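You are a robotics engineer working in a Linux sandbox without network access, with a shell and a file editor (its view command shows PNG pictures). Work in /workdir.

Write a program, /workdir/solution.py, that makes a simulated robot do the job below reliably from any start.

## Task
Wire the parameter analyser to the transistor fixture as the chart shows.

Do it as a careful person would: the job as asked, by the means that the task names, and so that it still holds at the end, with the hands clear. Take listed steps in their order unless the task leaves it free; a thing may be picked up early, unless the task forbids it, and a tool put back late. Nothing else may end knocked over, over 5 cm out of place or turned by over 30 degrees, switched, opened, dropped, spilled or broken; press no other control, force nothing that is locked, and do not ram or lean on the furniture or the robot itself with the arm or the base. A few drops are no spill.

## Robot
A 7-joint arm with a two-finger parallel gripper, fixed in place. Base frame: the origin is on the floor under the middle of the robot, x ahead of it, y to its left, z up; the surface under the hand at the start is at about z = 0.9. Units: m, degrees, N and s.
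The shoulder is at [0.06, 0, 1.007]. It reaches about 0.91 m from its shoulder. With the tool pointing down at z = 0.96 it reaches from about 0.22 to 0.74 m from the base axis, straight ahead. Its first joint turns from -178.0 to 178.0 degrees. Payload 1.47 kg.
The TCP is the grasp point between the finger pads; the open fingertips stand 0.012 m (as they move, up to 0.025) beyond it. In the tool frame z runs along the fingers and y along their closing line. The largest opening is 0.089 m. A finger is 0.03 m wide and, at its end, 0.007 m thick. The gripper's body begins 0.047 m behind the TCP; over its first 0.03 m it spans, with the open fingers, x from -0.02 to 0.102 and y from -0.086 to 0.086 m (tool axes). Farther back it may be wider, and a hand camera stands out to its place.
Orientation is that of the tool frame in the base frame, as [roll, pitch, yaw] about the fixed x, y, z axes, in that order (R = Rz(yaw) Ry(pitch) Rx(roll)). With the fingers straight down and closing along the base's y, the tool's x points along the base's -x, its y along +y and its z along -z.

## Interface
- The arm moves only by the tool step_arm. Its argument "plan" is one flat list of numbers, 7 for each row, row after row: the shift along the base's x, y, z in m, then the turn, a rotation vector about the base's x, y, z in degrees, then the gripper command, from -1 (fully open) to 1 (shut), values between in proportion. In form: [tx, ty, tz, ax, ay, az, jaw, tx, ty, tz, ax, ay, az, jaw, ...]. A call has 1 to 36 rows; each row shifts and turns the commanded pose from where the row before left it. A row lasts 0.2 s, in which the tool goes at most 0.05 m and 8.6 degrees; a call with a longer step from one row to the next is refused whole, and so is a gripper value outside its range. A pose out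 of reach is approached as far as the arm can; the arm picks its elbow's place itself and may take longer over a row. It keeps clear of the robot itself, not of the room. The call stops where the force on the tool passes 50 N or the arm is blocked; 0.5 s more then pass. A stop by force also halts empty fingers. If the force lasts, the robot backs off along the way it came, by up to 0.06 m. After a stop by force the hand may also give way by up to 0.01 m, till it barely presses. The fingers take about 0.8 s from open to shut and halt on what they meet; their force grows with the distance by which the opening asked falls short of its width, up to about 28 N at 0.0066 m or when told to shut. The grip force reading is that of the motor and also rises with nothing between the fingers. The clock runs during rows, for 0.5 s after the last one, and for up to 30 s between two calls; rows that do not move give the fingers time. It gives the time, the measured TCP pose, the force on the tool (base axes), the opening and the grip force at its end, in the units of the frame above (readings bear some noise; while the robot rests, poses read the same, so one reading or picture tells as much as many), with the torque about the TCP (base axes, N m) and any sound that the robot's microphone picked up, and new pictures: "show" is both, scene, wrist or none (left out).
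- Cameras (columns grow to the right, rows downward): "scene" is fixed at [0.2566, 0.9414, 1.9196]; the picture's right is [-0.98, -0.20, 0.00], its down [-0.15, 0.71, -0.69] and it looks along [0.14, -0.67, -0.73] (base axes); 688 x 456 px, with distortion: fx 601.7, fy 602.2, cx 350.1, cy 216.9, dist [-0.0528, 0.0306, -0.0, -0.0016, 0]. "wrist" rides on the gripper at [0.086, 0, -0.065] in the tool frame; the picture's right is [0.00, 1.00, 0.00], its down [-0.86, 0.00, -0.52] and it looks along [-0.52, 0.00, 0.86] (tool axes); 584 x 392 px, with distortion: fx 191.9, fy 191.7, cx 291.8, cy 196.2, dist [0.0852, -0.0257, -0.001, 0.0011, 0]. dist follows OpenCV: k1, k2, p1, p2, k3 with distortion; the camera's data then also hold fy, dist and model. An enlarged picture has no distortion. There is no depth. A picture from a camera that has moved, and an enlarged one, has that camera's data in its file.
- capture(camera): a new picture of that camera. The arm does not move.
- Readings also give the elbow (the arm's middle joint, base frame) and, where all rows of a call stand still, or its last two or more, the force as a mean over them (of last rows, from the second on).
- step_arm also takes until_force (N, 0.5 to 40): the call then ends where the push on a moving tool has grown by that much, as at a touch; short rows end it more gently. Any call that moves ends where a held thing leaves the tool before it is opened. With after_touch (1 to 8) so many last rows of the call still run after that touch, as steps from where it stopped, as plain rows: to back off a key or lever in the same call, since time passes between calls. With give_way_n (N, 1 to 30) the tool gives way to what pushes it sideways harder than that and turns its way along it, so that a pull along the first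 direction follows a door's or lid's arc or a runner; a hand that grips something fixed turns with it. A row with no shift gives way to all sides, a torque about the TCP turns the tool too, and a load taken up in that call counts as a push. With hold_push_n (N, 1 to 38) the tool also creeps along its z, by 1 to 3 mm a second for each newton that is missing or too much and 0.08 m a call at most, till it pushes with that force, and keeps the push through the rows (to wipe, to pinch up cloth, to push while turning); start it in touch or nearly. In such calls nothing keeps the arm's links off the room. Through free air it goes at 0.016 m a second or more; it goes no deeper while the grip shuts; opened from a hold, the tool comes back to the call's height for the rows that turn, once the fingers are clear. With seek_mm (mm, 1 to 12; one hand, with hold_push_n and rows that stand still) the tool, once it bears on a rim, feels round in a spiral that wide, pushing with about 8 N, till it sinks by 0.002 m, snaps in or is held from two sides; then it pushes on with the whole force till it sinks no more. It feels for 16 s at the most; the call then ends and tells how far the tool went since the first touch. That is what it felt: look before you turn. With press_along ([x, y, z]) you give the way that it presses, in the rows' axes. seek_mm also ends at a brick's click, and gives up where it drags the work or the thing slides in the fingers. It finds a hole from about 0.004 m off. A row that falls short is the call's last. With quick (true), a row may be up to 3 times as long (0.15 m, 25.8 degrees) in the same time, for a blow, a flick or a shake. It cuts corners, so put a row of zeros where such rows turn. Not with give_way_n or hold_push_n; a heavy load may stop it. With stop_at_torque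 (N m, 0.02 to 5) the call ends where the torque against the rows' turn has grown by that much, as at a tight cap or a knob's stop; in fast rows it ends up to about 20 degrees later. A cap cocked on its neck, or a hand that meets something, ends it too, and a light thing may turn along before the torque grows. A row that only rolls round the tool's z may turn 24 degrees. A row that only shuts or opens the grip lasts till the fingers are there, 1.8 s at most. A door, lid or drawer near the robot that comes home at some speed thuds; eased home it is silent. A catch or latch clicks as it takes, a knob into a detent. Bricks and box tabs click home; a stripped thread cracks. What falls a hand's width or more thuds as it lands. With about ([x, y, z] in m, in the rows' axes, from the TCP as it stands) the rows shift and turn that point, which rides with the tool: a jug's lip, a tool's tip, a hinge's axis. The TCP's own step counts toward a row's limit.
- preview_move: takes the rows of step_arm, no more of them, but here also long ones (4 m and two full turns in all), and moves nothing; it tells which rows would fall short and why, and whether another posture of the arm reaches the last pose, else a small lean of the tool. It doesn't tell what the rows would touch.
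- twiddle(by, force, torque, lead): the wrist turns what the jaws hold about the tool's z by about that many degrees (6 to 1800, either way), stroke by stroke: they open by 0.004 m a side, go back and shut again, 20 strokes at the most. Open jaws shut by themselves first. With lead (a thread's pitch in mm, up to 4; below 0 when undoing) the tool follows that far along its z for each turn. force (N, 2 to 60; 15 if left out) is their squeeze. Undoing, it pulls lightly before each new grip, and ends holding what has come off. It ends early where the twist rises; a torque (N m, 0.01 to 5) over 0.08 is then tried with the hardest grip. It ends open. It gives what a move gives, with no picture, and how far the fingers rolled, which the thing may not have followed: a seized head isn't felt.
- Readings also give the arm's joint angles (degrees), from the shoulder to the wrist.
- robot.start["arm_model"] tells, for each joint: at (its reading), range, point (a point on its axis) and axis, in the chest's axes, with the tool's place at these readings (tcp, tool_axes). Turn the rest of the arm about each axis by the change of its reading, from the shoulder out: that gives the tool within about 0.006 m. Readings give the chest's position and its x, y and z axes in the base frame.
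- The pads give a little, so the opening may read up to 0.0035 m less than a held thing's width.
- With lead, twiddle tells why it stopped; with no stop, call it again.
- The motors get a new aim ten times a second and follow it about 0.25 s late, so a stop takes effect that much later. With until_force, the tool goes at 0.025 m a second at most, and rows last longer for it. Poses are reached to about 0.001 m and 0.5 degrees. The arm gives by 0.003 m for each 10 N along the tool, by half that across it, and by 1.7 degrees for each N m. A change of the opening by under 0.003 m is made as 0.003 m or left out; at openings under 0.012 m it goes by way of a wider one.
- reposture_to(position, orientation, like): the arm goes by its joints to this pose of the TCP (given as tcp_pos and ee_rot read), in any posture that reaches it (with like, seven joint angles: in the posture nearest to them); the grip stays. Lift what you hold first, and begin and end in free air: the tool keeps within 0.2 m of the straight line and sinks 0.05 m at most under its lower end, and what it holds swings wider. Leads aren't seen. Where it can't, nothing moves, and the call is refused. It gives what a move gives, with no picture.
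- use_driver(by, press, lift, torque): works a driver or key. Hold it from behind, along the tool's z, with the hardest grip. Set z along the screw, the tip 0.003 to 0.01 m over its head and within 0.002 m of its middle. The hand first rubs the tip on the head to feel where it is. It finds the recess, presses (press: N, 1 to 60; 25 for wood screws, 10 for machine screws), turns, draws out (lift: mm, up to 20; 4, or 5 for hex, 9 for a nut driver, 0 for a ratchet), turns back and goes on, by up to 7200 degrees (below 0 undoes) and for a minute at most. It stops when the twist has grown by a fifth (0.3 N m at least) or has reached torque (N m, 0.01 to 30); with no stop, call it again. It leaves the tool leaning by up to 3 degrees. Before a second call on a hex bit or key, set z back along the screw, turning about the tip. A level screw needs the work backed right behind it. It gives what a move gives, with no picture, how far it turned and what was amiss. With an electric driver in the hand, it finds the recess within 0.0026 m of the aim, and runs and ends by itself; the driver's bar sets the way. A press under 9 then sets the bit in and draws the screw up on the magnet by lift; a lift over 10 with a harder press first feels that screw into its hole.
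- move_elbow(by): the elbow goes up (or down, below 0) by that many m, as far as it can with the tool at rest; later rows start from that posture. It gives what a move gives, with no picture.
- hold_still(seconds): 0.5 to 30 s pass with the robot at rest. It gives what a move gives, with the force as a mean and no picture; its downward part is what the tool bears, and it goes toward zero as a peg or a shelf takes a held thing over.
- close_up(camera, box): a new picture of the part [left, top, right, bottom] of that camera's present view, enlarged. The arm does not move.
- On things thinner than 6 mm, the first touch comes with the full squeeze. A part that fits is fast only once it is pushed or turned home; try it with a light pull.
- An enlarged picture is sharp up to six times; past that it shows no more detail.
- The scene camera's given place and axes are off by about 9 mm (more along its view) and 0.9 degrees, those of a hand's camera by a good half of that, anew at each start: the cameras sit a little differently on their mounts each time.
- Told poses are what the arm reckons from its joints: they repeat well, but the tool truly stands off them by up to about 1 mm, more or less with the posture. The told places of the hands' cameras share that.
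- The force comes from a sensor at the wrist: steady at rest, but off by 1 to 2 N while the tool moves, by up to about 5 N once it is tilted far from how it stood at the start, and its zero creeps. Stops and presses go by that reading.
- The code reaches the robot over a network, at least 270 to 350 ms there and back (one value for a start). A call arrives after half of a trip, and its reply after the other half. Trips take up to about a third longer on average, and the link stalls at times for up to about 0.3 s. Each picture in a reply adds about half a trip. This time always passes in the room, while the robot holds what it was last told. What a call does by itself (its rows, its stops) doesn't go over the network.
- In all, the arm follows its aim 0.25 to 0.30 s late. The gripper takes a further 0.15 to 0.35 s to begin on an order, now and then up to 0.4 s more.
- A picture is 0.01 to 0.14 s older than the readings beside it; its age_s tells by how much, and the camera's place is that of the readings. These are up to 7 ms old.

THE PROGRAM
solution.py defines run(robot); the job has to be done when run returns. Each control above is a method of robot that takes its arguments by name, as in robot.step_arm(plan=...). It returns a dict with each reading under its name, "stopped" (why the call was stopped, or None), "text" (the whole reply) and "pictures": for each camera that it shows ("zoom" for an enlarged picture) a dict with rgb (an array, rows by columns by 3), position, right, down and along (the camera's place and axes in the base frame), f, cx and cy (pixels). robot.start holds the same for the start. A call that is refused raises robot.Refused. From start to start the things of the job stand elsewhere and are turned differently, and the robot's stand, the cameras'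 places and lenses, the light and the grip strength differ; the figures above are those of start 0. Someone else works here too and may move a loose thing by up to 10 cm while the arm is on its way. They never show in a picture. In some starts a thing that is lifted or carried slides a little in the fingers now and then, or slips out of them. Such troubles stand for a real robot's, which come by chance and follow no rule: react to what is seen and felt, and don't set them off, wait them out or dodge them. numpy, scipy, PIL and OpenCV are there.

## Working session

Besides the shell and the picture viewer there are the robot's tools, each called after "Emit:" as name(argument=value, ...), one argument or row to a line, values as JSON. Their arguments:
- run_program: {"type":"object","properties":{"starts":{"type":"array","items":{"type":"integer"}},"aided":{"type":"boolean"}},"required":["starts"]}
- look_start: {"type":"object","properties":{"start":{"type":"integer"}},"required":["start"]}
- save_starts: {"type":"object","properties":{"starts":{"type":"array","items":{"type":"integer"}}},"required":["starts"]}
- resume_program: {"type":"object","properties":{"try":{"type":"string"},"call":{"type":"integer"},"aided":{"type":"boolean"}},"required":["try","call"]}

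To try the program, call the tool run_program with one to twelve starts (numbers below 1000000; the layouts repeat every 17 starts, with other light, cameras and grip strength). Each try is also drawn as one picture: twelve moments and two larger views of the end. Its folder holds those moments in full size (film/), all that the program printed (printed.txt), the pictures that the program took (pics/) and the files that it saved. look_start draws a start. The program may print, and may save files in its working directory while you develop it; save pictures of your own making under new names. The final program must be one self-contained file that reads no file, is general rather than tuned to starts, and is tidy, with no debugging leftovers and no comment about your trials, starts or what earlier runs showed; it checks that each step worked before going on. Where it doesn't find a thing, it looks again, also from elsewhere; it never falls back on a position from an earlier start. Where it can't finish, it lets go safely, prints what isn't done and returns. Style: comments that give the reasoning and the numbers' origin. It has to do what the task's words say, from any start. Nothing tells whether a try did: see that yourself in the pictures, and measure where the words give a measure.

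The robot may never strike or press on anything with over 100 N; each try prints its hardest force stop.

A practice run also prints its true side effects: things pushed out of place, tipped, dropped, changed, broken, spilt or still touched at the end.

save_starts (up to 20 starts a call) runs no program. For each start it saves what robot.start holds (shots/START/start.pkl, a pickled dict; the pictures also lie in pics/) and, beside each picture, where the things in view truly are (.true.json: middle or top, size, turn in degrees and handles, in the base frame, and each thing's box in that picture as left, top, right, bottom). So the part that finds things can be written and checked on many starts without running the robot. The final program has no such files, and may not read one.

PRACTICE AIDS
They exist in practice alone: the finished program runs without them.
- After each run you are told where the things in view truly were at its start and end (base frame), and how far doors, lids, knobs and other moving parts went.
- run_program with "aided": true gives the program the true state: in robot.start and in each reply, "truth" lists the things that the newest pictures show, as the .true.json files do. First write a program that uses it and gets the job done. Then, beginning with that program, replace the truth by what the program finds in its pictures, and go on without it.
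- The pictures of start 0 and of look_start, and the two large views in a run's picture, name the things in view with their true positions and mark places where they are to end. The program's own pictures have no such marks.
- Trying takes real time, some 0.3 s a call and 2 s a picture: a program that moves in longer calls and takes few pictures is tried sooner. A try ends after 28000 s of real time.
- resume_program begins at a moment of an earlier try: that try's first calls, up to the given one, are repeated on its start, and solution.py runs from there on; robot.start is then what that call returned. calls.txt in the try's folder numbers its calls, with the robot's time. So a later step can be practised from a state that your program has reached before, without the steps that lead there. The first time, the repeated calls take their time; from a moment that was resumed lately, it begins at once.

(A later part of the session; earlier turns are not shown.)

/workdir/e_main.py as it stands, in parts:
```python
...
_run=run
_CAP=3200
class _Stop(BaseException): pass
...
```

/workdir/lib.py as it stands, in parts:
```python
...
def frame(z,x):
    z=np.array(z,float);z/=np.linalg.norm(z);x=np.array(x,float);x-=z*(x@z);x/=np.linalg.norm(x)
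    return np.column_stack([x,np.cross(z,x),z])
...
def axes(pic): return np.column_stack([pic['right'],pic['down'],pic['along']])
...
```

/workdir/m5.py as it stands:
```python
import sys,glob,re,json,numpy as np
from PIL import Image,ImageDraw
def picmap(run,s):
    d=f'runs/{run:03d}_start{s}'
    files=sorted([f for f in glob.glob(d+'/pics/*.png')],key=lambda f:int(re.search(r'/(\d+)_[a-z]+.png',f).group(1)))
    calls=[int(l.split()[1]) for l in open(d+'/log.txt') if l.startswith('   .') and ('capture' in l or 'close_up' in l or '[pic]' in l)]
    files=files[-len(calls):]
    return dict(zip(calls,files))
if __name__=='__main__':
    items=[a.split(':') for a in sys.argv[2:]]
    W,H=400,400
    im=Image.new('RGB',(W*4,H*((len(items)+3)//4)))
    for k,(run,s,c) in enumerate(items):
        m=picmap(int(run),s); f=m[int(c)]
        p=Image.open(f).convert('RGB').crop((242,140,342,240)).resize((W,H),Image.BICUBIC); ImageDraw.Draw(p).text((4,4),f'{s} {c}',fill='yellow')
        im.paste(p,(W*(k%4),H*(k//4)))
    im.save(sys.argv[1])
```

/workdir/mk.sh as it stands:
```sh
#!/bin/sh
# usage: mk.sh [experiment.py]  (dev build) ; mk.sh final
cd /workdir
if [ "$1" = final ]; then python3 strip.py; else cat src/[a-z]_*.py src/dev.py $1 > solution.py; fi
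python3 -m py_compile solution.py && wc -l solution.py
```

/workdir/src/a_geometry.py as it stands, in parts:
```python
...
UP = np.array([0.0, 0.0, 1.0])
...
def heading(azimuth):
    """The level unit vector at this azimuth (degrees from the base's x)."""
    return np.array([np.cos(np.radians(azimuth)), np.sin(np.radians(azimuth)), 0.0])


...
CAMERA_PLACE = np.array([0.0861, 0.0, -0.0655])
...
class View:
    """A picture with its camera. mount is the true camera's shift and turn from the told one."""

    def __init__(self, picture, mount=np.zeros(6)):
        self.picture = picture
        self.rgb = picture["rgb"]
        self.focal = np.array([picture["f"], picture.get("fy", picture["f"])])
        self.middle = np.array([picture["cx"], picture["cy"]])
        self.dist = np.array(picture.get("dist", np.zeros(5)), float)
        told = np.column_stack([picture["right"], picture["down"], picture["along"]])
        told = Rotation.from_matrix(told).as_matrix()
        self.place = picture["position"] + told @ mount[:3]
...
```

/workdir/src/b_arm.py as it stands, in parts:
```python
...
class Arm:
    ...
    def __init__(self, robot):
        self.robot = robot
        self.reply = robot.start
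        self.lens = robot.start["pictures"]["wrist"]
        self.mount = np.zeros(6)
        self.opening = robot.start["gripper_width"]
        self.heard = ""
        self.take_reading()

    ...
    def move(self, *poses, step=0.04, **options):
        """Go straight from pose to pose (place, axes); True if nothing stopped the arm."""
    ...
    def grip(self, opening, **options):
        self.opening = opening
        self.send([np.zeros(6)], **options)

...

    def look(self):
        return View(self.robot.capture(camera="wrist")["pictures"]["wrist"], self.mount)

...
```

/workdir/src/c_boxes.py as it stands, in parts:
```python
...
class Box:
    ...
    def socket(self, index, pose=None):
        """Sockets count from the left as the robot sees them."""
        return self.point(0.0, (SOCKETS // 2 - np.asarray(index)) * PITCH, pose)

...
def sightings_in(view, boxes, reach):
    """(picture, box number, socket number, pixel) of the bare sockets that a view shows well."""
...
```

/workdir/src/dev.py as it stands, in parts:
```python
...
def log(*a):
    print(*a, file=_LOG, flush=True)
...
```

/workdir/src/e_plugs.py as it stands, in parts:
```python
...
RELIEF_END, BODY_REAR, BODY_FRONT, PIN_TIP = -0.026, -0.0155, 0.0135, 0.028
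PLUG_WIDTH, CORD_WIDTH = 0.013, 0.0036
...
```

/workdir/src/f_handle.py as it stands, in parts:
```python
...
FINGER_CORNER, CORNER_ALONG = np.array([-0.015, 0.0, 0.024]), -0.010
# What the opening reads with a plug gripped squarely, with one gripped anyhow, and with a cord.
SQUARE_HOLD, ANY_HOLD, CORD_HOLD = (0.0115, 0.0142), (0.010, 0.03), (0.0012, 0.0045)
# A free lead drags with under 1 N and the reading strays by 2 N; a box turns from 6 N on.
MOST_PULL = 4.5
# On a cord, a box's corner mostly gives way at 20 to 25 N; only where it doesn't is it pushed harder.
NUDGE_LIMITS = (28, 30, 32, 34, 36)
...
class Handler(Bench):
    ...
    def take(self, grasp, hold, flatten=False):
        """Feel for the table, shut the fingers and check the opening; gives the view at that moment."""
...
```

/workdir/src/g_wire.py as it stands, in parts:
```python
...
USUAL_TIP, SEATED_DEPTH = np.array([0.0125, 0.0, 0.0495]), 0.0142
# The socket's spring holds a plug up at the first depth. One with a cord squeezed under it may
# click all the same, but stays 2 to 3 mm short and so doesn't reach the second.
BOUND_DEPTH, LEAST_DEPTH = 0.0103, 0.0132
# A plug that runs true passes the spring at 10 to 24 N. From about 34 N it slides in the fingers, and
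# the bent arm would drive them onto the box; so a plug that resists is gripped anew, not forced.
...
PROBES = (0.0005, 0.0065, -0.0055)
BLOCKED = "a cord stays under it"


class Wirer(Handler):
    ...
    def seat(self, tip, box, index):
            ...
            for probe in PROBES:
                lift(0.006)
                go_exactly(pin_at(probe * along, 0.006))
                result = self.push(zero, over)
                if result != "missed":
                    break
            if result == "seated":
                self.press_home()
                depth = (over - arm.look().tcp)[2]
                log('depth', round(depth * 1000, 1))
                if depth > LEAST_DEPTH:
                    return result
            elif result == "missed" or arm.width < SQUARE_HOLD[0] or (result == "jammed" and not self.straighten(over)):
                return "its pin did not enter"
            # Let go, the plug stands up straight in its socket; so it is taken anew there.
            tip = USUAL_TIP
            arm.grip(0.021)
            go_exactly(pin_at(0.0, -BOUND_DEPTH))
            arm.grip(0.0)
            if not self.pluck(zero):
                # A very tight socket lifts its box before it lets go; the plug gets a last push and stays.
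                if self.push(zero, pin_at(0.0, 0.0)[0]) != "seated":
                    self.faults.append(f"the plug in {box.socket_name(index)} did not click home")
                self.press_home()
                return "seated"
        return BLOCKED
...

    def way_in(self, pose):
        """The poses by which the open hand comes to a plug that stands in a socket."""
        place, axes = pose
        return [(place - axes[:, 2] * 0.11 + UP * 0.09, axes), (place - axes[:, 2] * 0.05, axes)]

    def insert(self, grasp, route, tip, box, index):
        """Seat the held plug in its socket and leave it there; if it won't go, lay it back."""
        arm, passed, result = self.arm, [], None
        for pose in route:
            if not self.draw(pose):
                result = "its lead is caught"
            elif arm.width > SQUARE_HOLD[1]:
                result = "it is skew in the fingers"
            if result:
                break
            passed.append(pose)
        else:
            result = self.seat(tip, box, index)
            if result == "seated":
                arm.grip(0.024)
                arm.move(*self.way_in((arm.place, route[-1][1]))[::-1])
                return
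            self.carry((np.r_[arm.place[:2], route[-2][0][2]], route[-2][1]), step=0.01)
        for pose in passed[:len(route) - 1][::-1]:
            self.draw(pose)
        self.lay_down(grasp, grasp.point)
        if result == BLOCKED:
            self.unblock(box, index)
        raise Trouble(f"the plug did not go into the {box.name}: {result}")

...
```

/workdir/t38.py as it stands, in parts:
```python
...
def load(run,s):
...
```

```bash
cd /workdir && cat > t58.py <<'EOF'
import sys,json,re,glob,numpy as np
from m5 import picmap
from scipy.spatial.transform import Rotation
np.set_printoptions(precision=2,suppress=True,linewidth=200)
def turn(a,t): return Rotation.from_rotvec(np.array(a,float)*t,degrees=True).as_matrix()
CP=np.array([0.0861,0,-0.0655]); CA=turn([0,1,0],-31.12)@turn([0,0,1],90)
for run in (58,56):
  for d in sorted(glob.glob(f'runs/{run:03d}_start*')):
    s=d.split('start')[1]
    m=picmap(run,s); last=None; A=[];Y=[]; mount=''; land=[]; tips=[]; touch=[]
    for l in open(d+'/log.txt'):
        if l.startswith('mount'): mount=l.strip()[:70]
        if l.startswith('landed'): land.append(float(l.split()[1]))
        if l.startswith('touch '): touch.append(float(l.split()[1]))
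        if l.startswith('tip'): tips.append([float(x) for x in re.search(r'\[(.*)\]',l).group(1).split()])
        if not l.startswith('   .'): continue
        n=int(l.split()[1])
        if 'step' in l or 'repo' in l:
            g=re.search(r'\[([^\]]*)\]',l)
            if g: last=np.array(eval(g.group(0)))
        if ('capture' in l or '[pic]' in l or 'close_up' in l) and n in m and last is not None:
            p=json.load(open(m[n].replace('.png','.json')))
            told=np.column_stack([p['right'],p['down'],p['along']]); T=told@CA.T; tcp=p['position']-T@CP
            if np.linalg.norm(tcp-last)<0.02: A.append(np.hstack([T,np.eye(3)])); Y.append((tcp-last)*1000)
            last=None
    A=np.vstack(A);Y=np.concatenate(Y); x=np.linalg.lstsq(A,Y,rcond=None)[0]
    print(s,'c',x[:3],'b',x[3:],'res',(A@x-Y).reshape(-1,3).std(0),'land',np.median(land),'touch',np.median(touch),'tip',np.median(tips,axis=0)[[0,2]],mount)
EOF
python3 t58.py; cat src/d_bench.py
```

```text
163 c [-0.75 -0.04  2.25] b [0.66 0.18 0.64] res [0.21 0.27 0.32] land 0.6 touch -0.1 tip [13.77 48.46] mount [0.0027314337133287825, 0.0031349463842175193, -0.01419555192074
167 c [ 0.15 -0.07  0.81] b [ 0.63 -0.06  0.67] res [0.22 0.2  0.26] land 0.35 touch -0.2 tip [13.18 49.88] mount [-0.003764734949405935, -0.0018393020529457703, -0.0041876264994
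168 c [2.76 0.01 2.33] b [ 0.76 -0.05  0.76] res [0.23 0.23 0.26] land 0.5 touch -0.35 tip [12.11 51.13] mount [0.003737971498049011, 0.009188494154917579, -0.0062913450479095
169 c [ 0.16 -0.03  0.77] b [-0.49  0.35  0.69] res [0.19 0.26 0.3 ] land 0.4 touch -0.45 tip [12.98 50.13] mount [0.002700472691263359, -0.0038995766816063843, -0.00144796987559
170 c [ 0.15 -0.02  0.73] b [0.88 0.07 0.67] res [0.25 0.25 0.3 ] land 0.2 touch 0.05 tip [13.24 49.86] mount [0.004221714196770126, 0.00156687201081137, -0.01126746664664654
180 c [-2.83  0.02  5.77] b [-0.92  0.37  0.95] res [0.24 0.23 0.26] land 1.3 touch 0.0 tip [15.27 45.3 ] mount [-0.004738067508625649, 0.002415282702161662, -0.017766273798523
181 c [ 0.17 -0.09  0.72] b [-0.62  0.38  0.74] res [0.23 0.2  0.24] land -0.75 touch -0.15000000000000002 tip [13.58 49.32] mount [-0.001340643492693223, 0.0016342892399337668, -0.00072428148611
184 c [ 0.19 -0.01  0.81] b [-0.43  0.55  0.77] res [0.24 0.25 0.23] land 0.0 touch -0.30000000000000004 tip [13.28 49.76] mount [-0.0005883222860865601, -0.0012381428952739648, -0.009332782783
187 c [ 0.22 -0.09  0.82] b [0.61 0.6  0.92] res [0.24 0.23 0.25] land 0.3 touch -0.4 tip [12.93 49.98] mount [-0.001863295593466063, -0.005683979696100999, -0.00303187847192
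197 c [ 0.15 -0.03  0.78] b [0.55 0.68 0.9 ] res [0.21 0.21 0.26] land -0.1 touch -0.6 tip [13.34 49.56] mount [0.0005217117100598237, -0.0049690972752482205, 0.00644091374576
198 c [ 0.15 -0.05  0.76] b [-0.69  0.35  0.77] res [0.24 0.29 0.23] land 0.75 touch -0.15000000000000002 tip [13.01 50.12] mount [-0.0025135800303709996, -0.0021737361930350275, -0.009226109716
214 c [0.18 0.13 0.82] b [-0.89 -0.29  1.01] res [0.21 0.2  0.23] land 0.8 touch -0.6 tip [12.59 50.5 ] mount [-0.0006358135447831295, 0.00432948167146563, -0.007395557331430
143 c [0.17 0.02 0.81] b [-0.87 -0.07  0.94] res [0.21 0.25 0.39] land 0.7 touch -0.15000000000000002 tip [12.57 50.52] mount [0.0021618701035728857, 0.00024923393240975885, -0.0058020439687
144 c [2.22 0.07 2.02] b [0.7  0.51 0.88] res [0.21 0.24 0.24] land 0.2 touch -0.55 tip [12.5  50.91] mount [0.0018358832996986745, 0.00864835605219188, 0.00824062619378777
145 c [0.21 0.08 0.76] b [-0.98 -0.04  0.91] res [0.24 0.26 0.25] land 1.2 touch -0.1 tip [12.12 50.79] mount [0.0041940790494114505, -0.0015895420411955272, 0.00177950590068
146 c [0.2  0.04 0.76] b [-0.62 -0.1   0.66] res [0.2 0.2 0.2] land 0.4 touch -0.2 tip [13.2 50.1] mount [0.001262451933562632, -0.004809257943408649, -0.009567465217913
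147 c [ 0.18 -0.06  0.74] b [0.49 0.63 0.63] res [0.22 0.2  0.27] land 0.5 touch -0.5 tip [12.94 49.94] mount [0.0018901531730564473, 0.0004346139909503651, 0.001098068660119
148 c [0.21 0.03 0.75] b [ 0.74 -0.41  0.79] res [0.22 0.26 0.26] land 0.7 touch -0.15000000000000002 tip [12.85 50.09] mount [-0.00015044234227801234, 0.00024531748028840784, -0.00105187415
149 c [ 0.17 -0.13  0.78] b [0.71 0.33 0.79] res [0.22 0.22 0.26] land 0.6 touch -0.1 tip [12.85 50.14] mount [-0.0010921423964812492, -0.007378310677459747, 0.00293212878506
150 c [ 0.17 -0.03  0.72] b [-0.8  -0.17  0.76] res [0.24 0.21 0.26] land -0.5 touch -0.5 tip [13.25 49.55] mount [0.006860615888491001, 0.0019244478346356086, -0.004375569356334
151 c [ 0.14 -0.05  0.85] b [0.2  0.61 0.66] res [0.22 0.23 0.24] land 0.5 touch -0.35 tip [12.93 50.05] mount [-0.0021230945772092785, -0.005635291453776356, 0.01012768719737
152 c [ 0.18 -0.03  0.79] b [-0.22  0.57  0.79] res [0.23 0.23 0.27] land 0.45 touch -0.05 tip [12.68 50.11] mount [-0.002256103797179238, 2.7986322946489916e-05, 0.00819466064031
153 c [ 0.15 -0.05  0.78] b [-0.7   0.14  0.63] res [0.23 0.22 0.27] land 0.55 touch -0.30000000000000004 tip [13.   50.02] mount [-0.0017757285468648412, 0.0038284478505411362, 0.00300410519671
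154 c [ 0.15 -0.03  0.74] b [ 0.5  -0.77  0.86] res [0.27 0.23 0.23] land 1.4 touch -0.1 tip [12.2  50.66] mount [-0.004317047710616378, -0.0016256617115280466, 0.00010130854073
# ---------------------------------------------------------------- the bench

NOMINAL_TABLE = 0.9
# The hand camera sees the whole bench from here: distance from the base axis, height over the table.
OVERVIEW_REACH, OVERVIEW_HEIGHT = 0.42, 0.46
# The elbow-up posture with a straight wrist, apart from the first joint.
EASY_POSTURE = [-30, 0, 100, 0, 80, 0]
# A plug in its socket, with the first bend of its cord.
STANDING_HEIGHT = 0.05


class Bench:
    """What is known of the work place."""

    def __init__(self, arm):
        self.arm = arm
        self.chain = Chain(arm.robot.start)
        self.table = NOMINAL_TABLE
        self.azimuth = 0.0
        self.boxes = []

    @property
    def ahead(self):
        return heading(self.azimuth)

    @property
    def left(self):
        return heading(self.azimuth + 90)

    def high_pose(self, azimuth, aside=0.0):
        place = self.ahead * OVERVIEW_REACH + self.left * aside + UP * (self.table + OVERVIEW_HEIGHT)
        return camera_pose(place, azimuth, 0)

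    def go_over(self):
        """Take the hand to where it overlooks the bench."""
        pose = self.high_pose(self.azimuth)
        if not self.arm.reposture(*pose, [self.azimuth, *EASY_POSTURE]):
            self.arm.move(pose)

    def face(self, point, azimuth, tilt, distance):
        """Aim the hand camera at a point."""
        self.arm.move(camera_pose(point - distance * lean(azimuth, tilt)[:, 2], azimuth, tilt))

    def hidden(self, view, points):
        """Which of these points the view can't see for the fingers or the boxes."""
        solids = [view.tcp + block_points(block, 1.0) @ view.tool_axes.T
                  for block in hand_blocks(self.arm.width)[:11]]
        if points[0, 0, 2] < self.table + 0.03:
            solids += [np.vstack([box.corners(), box.corners() - UP * box.height]) for box in self.boxes]
            solids += [box.socket(index) + block_points((-0.009, 0.009, -0.009, 0.009, 0, STANDING_HEIGHT), 1.0)
                       for box in self.boxes for index in box.plugged]
        # Outlines are drawn in an ideal camera, where edges stay straight.
        size, focal = 1400, 350.0

        def ideal(places):
            local = (places - view.place) @ view.axes
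            return local[..., :2] / np.maximum(local[..., 2:], 0.005) * focal + size / 2

        cover = np.zeros((size, size), np.uint8)
        for solid in solids:
            cv2.fillConvexPoly(cover, cv2.convexHull(np.int32(np.rint(ideal(solid)))), 1)
        pixels = np.float32(ideal(points))
        return cv2.remap(cv2.dilate(cover, np.ones((3, 3))), pixels[..., 0], pixels[..., 1], cv2.INTER_NEAREST) > 0

    def survey(self):
        """Find the boxes, then fit them and the camera's mount to views from several sides."""
        arm = self.arm
        # Shut fingers hide the least.
        arm.grip(0.012)
        for self.azimuth in (0, 45, -45, 90, -90, 20, -20):
            self.go_over()
            view = arm.look()
            self.boxes = boxes_in(view, self.table)
            if self.boxes:
                break
        else:
            raise Trouble("the analyser and the fixture were not found")
        self.azimuth = azimuth_of(sum(heading(box.azimuth) for box in self.boxes))
        sightings = sightings_in(view, self.boxes, 0.005)
        analyser, fixture = self.boxes
        portraits = []
        # Turning the hand about two different axes tells the camera's offset from the boxes' places.
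        for box, swing, tilt in ((analyser, 0, 0), (analyser, 70, 20), (analyser, 150, -55),
                                 (fixture, 0, 0), (fixture, -70, 20), (fixture, -150, -55)):
            self.face(box.point(-0.02 if tilt else -0.04, 0.0), self.azimuth + swing, tilt, 0.26)
            view = arm.look_at(box.corners() if tilt == 0 else box.socket([-0.7, SOCKETS - 0.3]))
            sightings += sightings_in(view, self.boxes, 0.010)
            arm.mount = adjust(sightings, self.boxes, arm.mount, True)
            if tilt == 0:
                portraits.append(view.picture)
            elif tilt < 0:
                self.go_over()
        for box, picture in zip(self.boxes, portraits):
            box.portrait = View(picture, arm.mount).sample(box.top_grid(box.pose, 0.0, PORTRAIT_CELL))[0]
            box.home = box.centre.copy()
        # The sockets' discs stand half a millimetre proud of the tops.
        self.table = min(box.centre[2] - box.height for box in self.boxes) - 0.0005
        log('mount', arm.mount.tolist()); log('boxes', [x.pose.tolist() for x in self.boxes], 'table', self.table, 'az', self.azimuth)

    def follow_boxes(self, view):
        """Boxes are loose. Measure anew any that this view shows out of place; True if there was one."""
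        moved = False
        for box in self.boxes:
            pose, score = box.match(view, 0.002, 0.006, [-1, 0, 1])
            if score > 0.4 and np.linalg.norm(pose[:2] - box.pose[:2]) < 0.0015 and abs(pose[3] - box.pose[3]) < 0.7:
                continue
            far_pose, far_score = box.match(view, 0.003, 0.12, np.arange(-36, 37, 3))
            self.measure(box, far_pose if far_score > score + 0.05 else pose)
            moved = True
        return moved

    def measure(self, box, guess):
        """Measure a box from close above, where it stands within 1 cm and 3 degrees of the guess."""
        known = box.pose
        for aside in (0.0, 0.07, -0.07):
            box.pose = guess
            self.face(box.point(-0.04, aside), self.azimuth, 0, 0.28)
            view = self.arm.look_at(box.corners())
            box.pose, score = box.match(view, 0.001, 0.01, np.arange(-3, 3.1, 0.5))
            if score > 0.45:
                adjust(sightings_in(view, self.boxes, 0.005), self.boxes, self.arm.mount, False)
                log('measured', box.name, box.pose, score)
                return
        box.pose = known
        raise Trouble(f"the {box.name} was not found again")
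```

```bash
cd /workdir && cat > t59.py <<'EOF'
import re,glob,numpy as np,sys
np.set_printoptions(precision=1,suppress=True,linewidth=200)
for d in sorted(glob.glob('runs/0[45]*_start*/log.txt')):
    if int(d[5:8])<int(sys.argv[1]): continue
    L=open(d).read().split('\n')
    tips=[[float(x) for x in re.search(r'\[(.*)\]',l).group(1).split()] for l in L if l.startswith('tip')]
    if len(tips)<8: continue
    w=[float(l.split()[1]) for l in L if l.startswith('width')]
    first=[float(re.findall(r'(-?[\d.]+):',l)[0]) for l in L if l.startswith('push') and ' S ' in l]
    t=[l.split()[3] for l in L if l.startswith('   .') and ' step ' in l][-1]
    print(d[5:-8],np.median(tips,axis=0)[[0,2]],'first',np.round(np.median(first),1) if first else None,'noenter',sum('did not enter' in l for l in L),'diag',[round(x*1000,1) for x in w if 0.0145<x<0.019],t)
EOF
python3 t59.py 50
```

```text
055_start131 [13.  50.2] first 0.9 noenter 0 diag [] 1478.8
055_start132 [13.  49.9] first None noenter 0 diag [] 1373.5
055_start133 [13.4 50.1] first 1.2 noenter 0 diag [] 2168.6
055_start134 [12.9 50.3] first 1.0 noenter 1 diag [] 2358.1
055_start135 [13.3 50.3] first 0.7 noenter 0 diag [] 1814.2
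055_start136 [13.3 49.9] first 0.7 noenter 0 diag [] 1742.0
055_start137 [12.4 50.2] first -0.2 noenter 0 diag [] 1653.9
055_start138 [12.9 49.9] first None noenter 0 diag [] 1656.7
055_start139 [12.5 50.5] first 0.9 noenter 0 diag [] 1777.2
055_start140 [12.7 50.2] first 1.3 noenter 0 diag [] 1910.6
055_start141 [13.  50.1] first 1.3 noenter 0 diag [] 1565.0
055_start142 [13.1 49.8] first 1.0 noenter 0 diag [] 1760.4
056_start143 [12.6 50.5] first 1.4 noenter 0 diag [] 1254.2
056_start144 [12.5 50.9] first 1.3 noenter 2 diag [] 1874.6
056_start145 [12.1 50.8] first 0.2 noenter 0 diag [] 1294.5
056_start146 [13.2 50.1] first -0.2 noenter 1 diag [] 1804.6
056_start147 [12.9 49.9] first 0.5 noenter 0 diag [] 1663.9
056_start148 [12.9 50.1] first None noenter 0 diag [] 1307.7
056_start149 [12.9 50.1] first None noenter 0 diag [] 1304.2
056_start150 [13.3 49.6] first 1.2 noenter 0 diag [] 1712.1
056_start151 [12.9 50.1] first 0.4 noenter 0 diag [] 1953.0
056_start152 [12.7 50.1] first 0.7 noenter 0 diag [] 1577.6
056_start153 [13. 50.] first None noenter 0 diag [] 1482.8
056_start154 [12.2 50.7] first None noenter 0 diag [] 1385.9
058_start163 [13.8 48.5] first None noenter 0 diag [] 1646.4
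058_start167 [13.2 49.9] first None noenter 0 diag [] 1698.9
058_start168 [12.1 51.1] first -0.3 noenter 5 diag [17.2, 18.0, 18.0, 18.5, 18.5, 18.0, 18.0, 18.0, 17.6, 18.0, 18.0, 17.6, 17.6, 18.5, 17.6, 17.6] 3200.4
058_start169 [13.  50.1] first 1.3 noenter 0 diag [] 1500.2
058_start170 [13.2 49.9] first 0.8 noenter 0 diag [] 1766.6
058_start180 [15.3 45.3] first -0.7 noenter 2 diag [] 2401.3
058_start181 [13.6 49.3] first 0.2 noenter 0 diag [] 1687.1
058_start184 [13.3 49.8] first None noenter 0 diag [] 1527.6
058_start187 [12.9 50. ] first 0.2 noenter 0 diag [] 1835.6
058_start197 [13.3 49.6] first 1.4 noenter 0 diag [] 1730.9
058_start198 [13.  50.1] first None noenter 0 diag [] 1539.7
058_start214 [12.6 50.5] first 1.4 noenter 0 diag [] 1706.2
```

```bash
cd /workdir && cat e_res.py; grep -n "View(" src/*.py; grep -n "SQUARE_HOLD\|CAMERA_PLACE" src/*.py
```

```text
import re,ast,glob,json,pickle,traceback,os
from PIL import Image
def restore(robot):
    "rebuild the worker at the resumed moment, from the log of the try whose call matches"
    key=None
    for d in sorted(glob.glob('/workdir/runs/03[4-9]_start*')+glob.glob('/workdir/runs/0[4-9]?_start*')):
        t=open(d+'/log.txt').read() if os.path.exists(d+'/log.txt') else 'RESUMED'
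        if 'RESUMED' in t: continue
        for m in re.finditer(r'\w{4} ([\d.]+) (\[[^\]]*\]) F',t):
            if abs(float(m.group(1))-robot.start['t'])<0.25 and np.linalg.norm(np.array(ast.literal_eval(m.group(2)))-robot.start['tcp_pos'])<0.003: key=m.group(0)
        if key: break
    else: raise Exception('no match')
    t=open(d+'/log.txt').read(); t=t[:t.index(key)]
    log('RESUMED',d,key)
    st=pickle.load(open('/workdir/shots/0/start.pkl','rb'))
    p=_Proxy(robot); p.start=dict(robot.start); p.start.setdefault('arm_model',st['arm_model'])
    p.start['pictures']=dict(wrist=robot.capture(camera='wrist')['pictures']['wrist'])
    w=Freer(Arm(p)); w.arm.mount=np.array(ast.literal_eval(re.search(r'mount (\[.*\])',t).group(1)))
    m=re.search(r'boxes (\[\[.*\]\]) table (\S+) az (\S+)',t); b=ast.literal_eval(m.group(1)); w.table=float(m.group(2)); w.azimuth=float(m.group(3))
    w.boxes=[Box('analyser',.07,b[0]),Box('fixture',.055,b[1])]
    fs=sorted(glob.glob(d+'/pics/*zoom.png'),key=lambda f:int(os.path.basename(f).split('_')[0]))
    for box,f in zip(w.boxes,(fs[0],fs[3])):
        pic={k:(np.array(v) if isinstance(v,list) else v) for k,v in json.load(open(f[:-4]+'.json')).items()}; pic['rgb']=np.array(Image.open(f).convert('RGB'))
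        box.portrait=View(pic,w.arm.mount).sample(box.top_grid(box.pose,0.0,PORTRAIT_CELL))[0]
    by={x.name:x for x in w.boxes}; cur=None
    for l in t.split('\n'):
        s=l.split()
        if l.startswith('measured'): by[s[1]].pose=np.array([float(v) for v in re.search(r'\[(.*)\]',l).group(1).split()])
        if l.startswith('=====') and s[1]!='slide': cur=s[1:]
        if l.startswith('push seated'): by[cur[1]].plugged[int(cur[2])]=cur[0]
    log('mount',w.arm.mount.tolist()); log('boxes',[x.pose.tolist() for x in w.boxes],'table',w.table,'az',w.azimuth); log([x.plugged for x in w.boxes])
    a,f=w.boxes
    ends=[e for c,i,j in (('red',0,2),('orange',1,0),('blue',2,3),('green',3,1),('yellow',4,5),('black',5,6),('white',6,4)) for e in ((c,a,i),(c,f,j))]
    return w,ends
class _Stop(BaseException): pass
_send=Arm.send; _CAP=[1e9]
def _capped(self,rows,**o):
    if self.reply['t']>_CAP[0]: raise _Stop()
    return _send(self,rows,**o)
Arm.send=_capped
def run(robot):
    try:
        w,ends=restore(robot); _CAP[0]=robot.start['t']+_SPAN; experiment(w,ends)
    except _Stop: print('CAP')
    except Exception: log(traceback.format_exc()); print('EXC')
src/b_arm.py:89:        return View(self.robot.capture(camera="wrist")["pictures"]["wrist"], self.mount)
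src/b_arm.py:95:        return View(dict(self.lens, position=place, right=right, down=down, along=along), self.mount)
src/b_arm.py:105:        return View(self.robot.close_up(camera="wrist", box=box)["pictures"]["zoom"], self.mount)
src/c_boxes.py:177:            view = View(picture, values[:6])
src/d_bench.py:94:            box.portrait = View(picture, arm.mount).sample(box.top_grid(box.pose, 0.0, PORTRAIT_CELL))[0]
src/dev.py:25:    v = View(w.arm.robot.start['pictures']['scene']); u = v.project(point); H, W = v.rgb.shape[:2]; hv = half * H / W
src/f_handle.py:283:                view = View(arm.reply["pictures"]["wrist"], arm.mount)
src/a_geometry.py:87:CAMERA_PLACE = np.array([0.0861, 0.0, -0.0655])
src/a_geometry.py:107:        self.tcp = picture["position"] - self.tool_axes @ CAMERA_PLACE
src/b_arm.py:94:        place = self.tcp + self.tool_axes @ CAMERA_PLACE
src/b_arm.py:111:    return place - axes @ CAMERA_PLACE, axes
src/f_handle.py:9:SQUARE_HOLD, ANY_HOLD, CORD_HOLD = (0.0115, 0.0142), (0.010, 0.03), (0.0012, 0.0045)
src/g_wire.py:76:                    or depth > SEATED_DEPTH + 0.006 or arm.width < SQUARE_HOLD[0]):
src/g_wire.py:149:            elif result == "missed" or arm.width < SQUARE_HOLD[0] or (result == "jammed" and not self.straighten(over)):
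src/g_wire.py:192:            elif arm.width > SQUARE_HOLD[1]:
src/g_wire.py:235:        if not (ANY_HOLD[0] < arm.width < SQUARE_HOLD[1] and self.pluck(zero)):
src/g_wire.py:267:        view = self.take(grasp, SQUARE_HOLD, colour in self.bent)
```

```bash
cd /workdir && python3 - <<'EOF'
import re
def sub(f,a,b,n=1):
    t=open(f).read(); assert t.count(a)>=1,(f,a); 
    if n==1: assert t.count(a)==1,(f,a,t.count(a))
    open(f,'w').write(t.replace(a,b))
g='src/a_geometry.py'
sub(g,'''    """A picture with its camera. mount is the true camera's shift and turn from the told one."""

    def __init__(self, picture, mount=np.zeros(6)):''','''    """A picture with its camera. mount is the true camera's shift and turn from the told one,
    and on_hand the told one's place in the tool frame."""

    def __init__(self, picture, mount, on_hand=CAMERA_PLACE):''')
sub(g,'self.tool_axes @ CAMERA_PLACE','self.tool_axes @ on_hand')
b='src/b_arm.py'
sub(b,'        self.mount = np.zeros(6)\n','        self.mount, self.on_hand = np.zeros(6), CAMERA_PLACE\n')
sub(b,'''    def look(self):
        return View(self.robot.capture(camera="wrist")["pictures"]["wrist"], self.mount)''','''    def view(self, picture):
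        return View(picture, self.mount, self.on_hand)

    def look(self):
        return self.view(self.robot.capture(camera="wrist")["pictures"]["wrist"])''')
sub(b,'''        place = self.tcp + self.tool_axes @ CAMERA_PLACE
        return View(dict(self.lens, position=place, right=right, down=down, along=along), self.mount)''','''        place = self.tcp + self.tool_axes @ self.on_hand
        return self.view(dict(self.lens, position=place, right=right, down=down, along=along))''')
sub(b,'return View(self.robot.close_up(camera="wrist", box=box)["pictures"]["zoom"], self.mount)','return self.view(self.robot.close_up(camera="wrist", box=box)["pictures"]["zoom"])')
d='src/d_bench.py'
sub(d,'        portraits = []\n','        portraits, camera_places = [], []\n')
sub(d,'''            sightings += sightings_in(view, self.boxes, 0.010)
''','''            camera_places.append((view.picture["position"] - arm.tcp) @ view.tool_axes)
            sightings += sightings_in(view, self.boxes, 0.010)
''')
sub(d,'''        for box, picture in zip(self.boxes, portraits):
            box.portrait = View(picture, arm.mount).sample''','''        # Even the camera's told place may be some millimetres from the data sheet's. Over hands that
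        # are turned so many ways, the errors of the TCP reading cancel.
        arm.on_hand = np.mean(camera_places, axis=0)
        log('on hand', (arm.on_hand - CAMERA_PLACE) * 1000)
        for box, picture in zip(self.boxes, portraits):
            box.portrait = arm.view(picture).sample''')
sub('src/dev.py',"View(w.arm.robot.start['pictures']['scene'])","View(w.arm.robot.start['pictures']['scene'], np.zeros(6))")
f='src/f_handle.py'
sub(f,'View(arm.reply["pictures"]["wrist"], arm.mount)','arm.view(arm.reply["pictures"]["wrist"])')
sub(f,'''# What the opening reads with a plug gripped squarely, with one gripped anyhow, and with a cord.
SQUARE_HOLD, ANY_HOLD, CORD_HOLD = (0.0115, 0.0142), (0.010, 0.03), (0.0012, 0.0045)
''','''# What the opening reads with a plug gripped squarely, with one gripped anyhow, and with a cord.
SQUARE_HOLD, ANY_HOLD, CORD_HOLD = (0.0115, 0.0142), (0.010, 0.03), (0.0012, 0.0045)
# A bent cord may keep its plug rolled onto an edge. Held from edge to edge, it goes in just as well.
ROLLED_HOLD = (SQUARE_HOLD[0], 0.019)
''')
w='src/g_wire.py'
sub(w,'''# The socket's spring holds a plug up at the first depth. One with a cord squeezed under it may
# click all the same, but stays 2 to 3 mm short and so doesn't reach the second.
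BOUND_DEPTH, LEAST_DEPTH = 0.0103, 0.0132
''','''# The socket's spring holds a plug up at this depth.
BOUND_DEPTH = 0.0103
# A plug with a cord squeezed under it may click all the same, but stands 2 to 4 mm too high.
MOST_PROUD = 0.0030
''')
sub(w,'''                depth = (over - arm.look().tcp)[2]
                log('depth', round(depth * 1000, 1))
                if depth > LEAST_DEPTH:
                    return result
''','''                log('depth', round((over - arm.tcp)[2] * 1000, 1))
                if self.stands_proud(box.socket(index), axes) < MOST_PROUD:
                    return result
''')
sub(w,'''            arm.grip(0.021)
            go_exactly''','''            arm.grip(RELEASED)
            go_exactly''')
sub(w,'''    def way_in(self, pose):''','''    def stands_proud(self, socket, axes):
        """Let a plug go and feel how far it stands above its seat, with the fingers' lowest corners on its
        shoulders beside the relief. The hand's own depth doesn't tell, since a plug slides in the grip."""
        arm, across = self.arm, axes[:, 1]
        place = socket + UP * (BODY_FRONT - BODY_REAR) - axes @ (FINGER_CORNER * [-1, 1, 1])
        place += across * ((arm.tcp - place) @ across)
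        arm.grip(RELEASED)
        arm.move((place + UP * 0.008, axes), step=0.01)
        arm.grip(PLUG_WIDTH - 0.0035)
        arm.move((place - UP * 0.005, axes), step=0.0015, until_force=4)
        proud = (arm.look().tcp - place)[2]
        log('proud', round(proud * 1000, 1), round((arm.tcp - place)[2] * 1000, 1), arm.width, arm.force, bool(arm.reply['stopped']))
        return proud

    def way_in(self, pose):''')
sub(w,'''BLOCKED = "a cord stays under it"
''','''# This opening frees a standing plug and keeps the fingers off its neighbours.
RELEASED = 0.022
BLOCKED = "a cord stays under it"
''')
sub(w,'''        arm, passed, result = self.arm, [], None
''','''        arm, passed, result = self.arm, [], None
        widest = (SQUARE_HOLD if arm.width < SQUARE_HOLD[1] else ROLLED_HOLD)[1]
''')
sub(w,'elif arm.width > SQUARE_HOLD[1]:','elif arm.width > widest:')
sub(w,'ANY_HOLD[0] < arm.width < SQUARE_HOLD[1] and','ANY_HOLD[0] < arm.width < ROLLED_HOLD[1] and')
sub(w,'''        view = self.take(grasp, SQUARE_HOLD, colour in self.bent)
        tip = grasp.point + PIN_TIP * heading(grasp.azimuth) + UP * PLUG_WIDTH / 2
''','''        view = self.take(grasp, ROLLED_HOLD, True) if colour in self.bent else self.take(grasp, SQUARE_HOLD)
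        tip = grasp.point + PIN_TIP * heading(grasp.azimuth) + UP * max(PLUG_WIDTH, self.arm.width) / 2
''')
EOF
sed -i 's/^_CAP=3200/_CAP=620/' e_main.py && ./mk.sh e_main.py
```

```text
2051 solution.py
```

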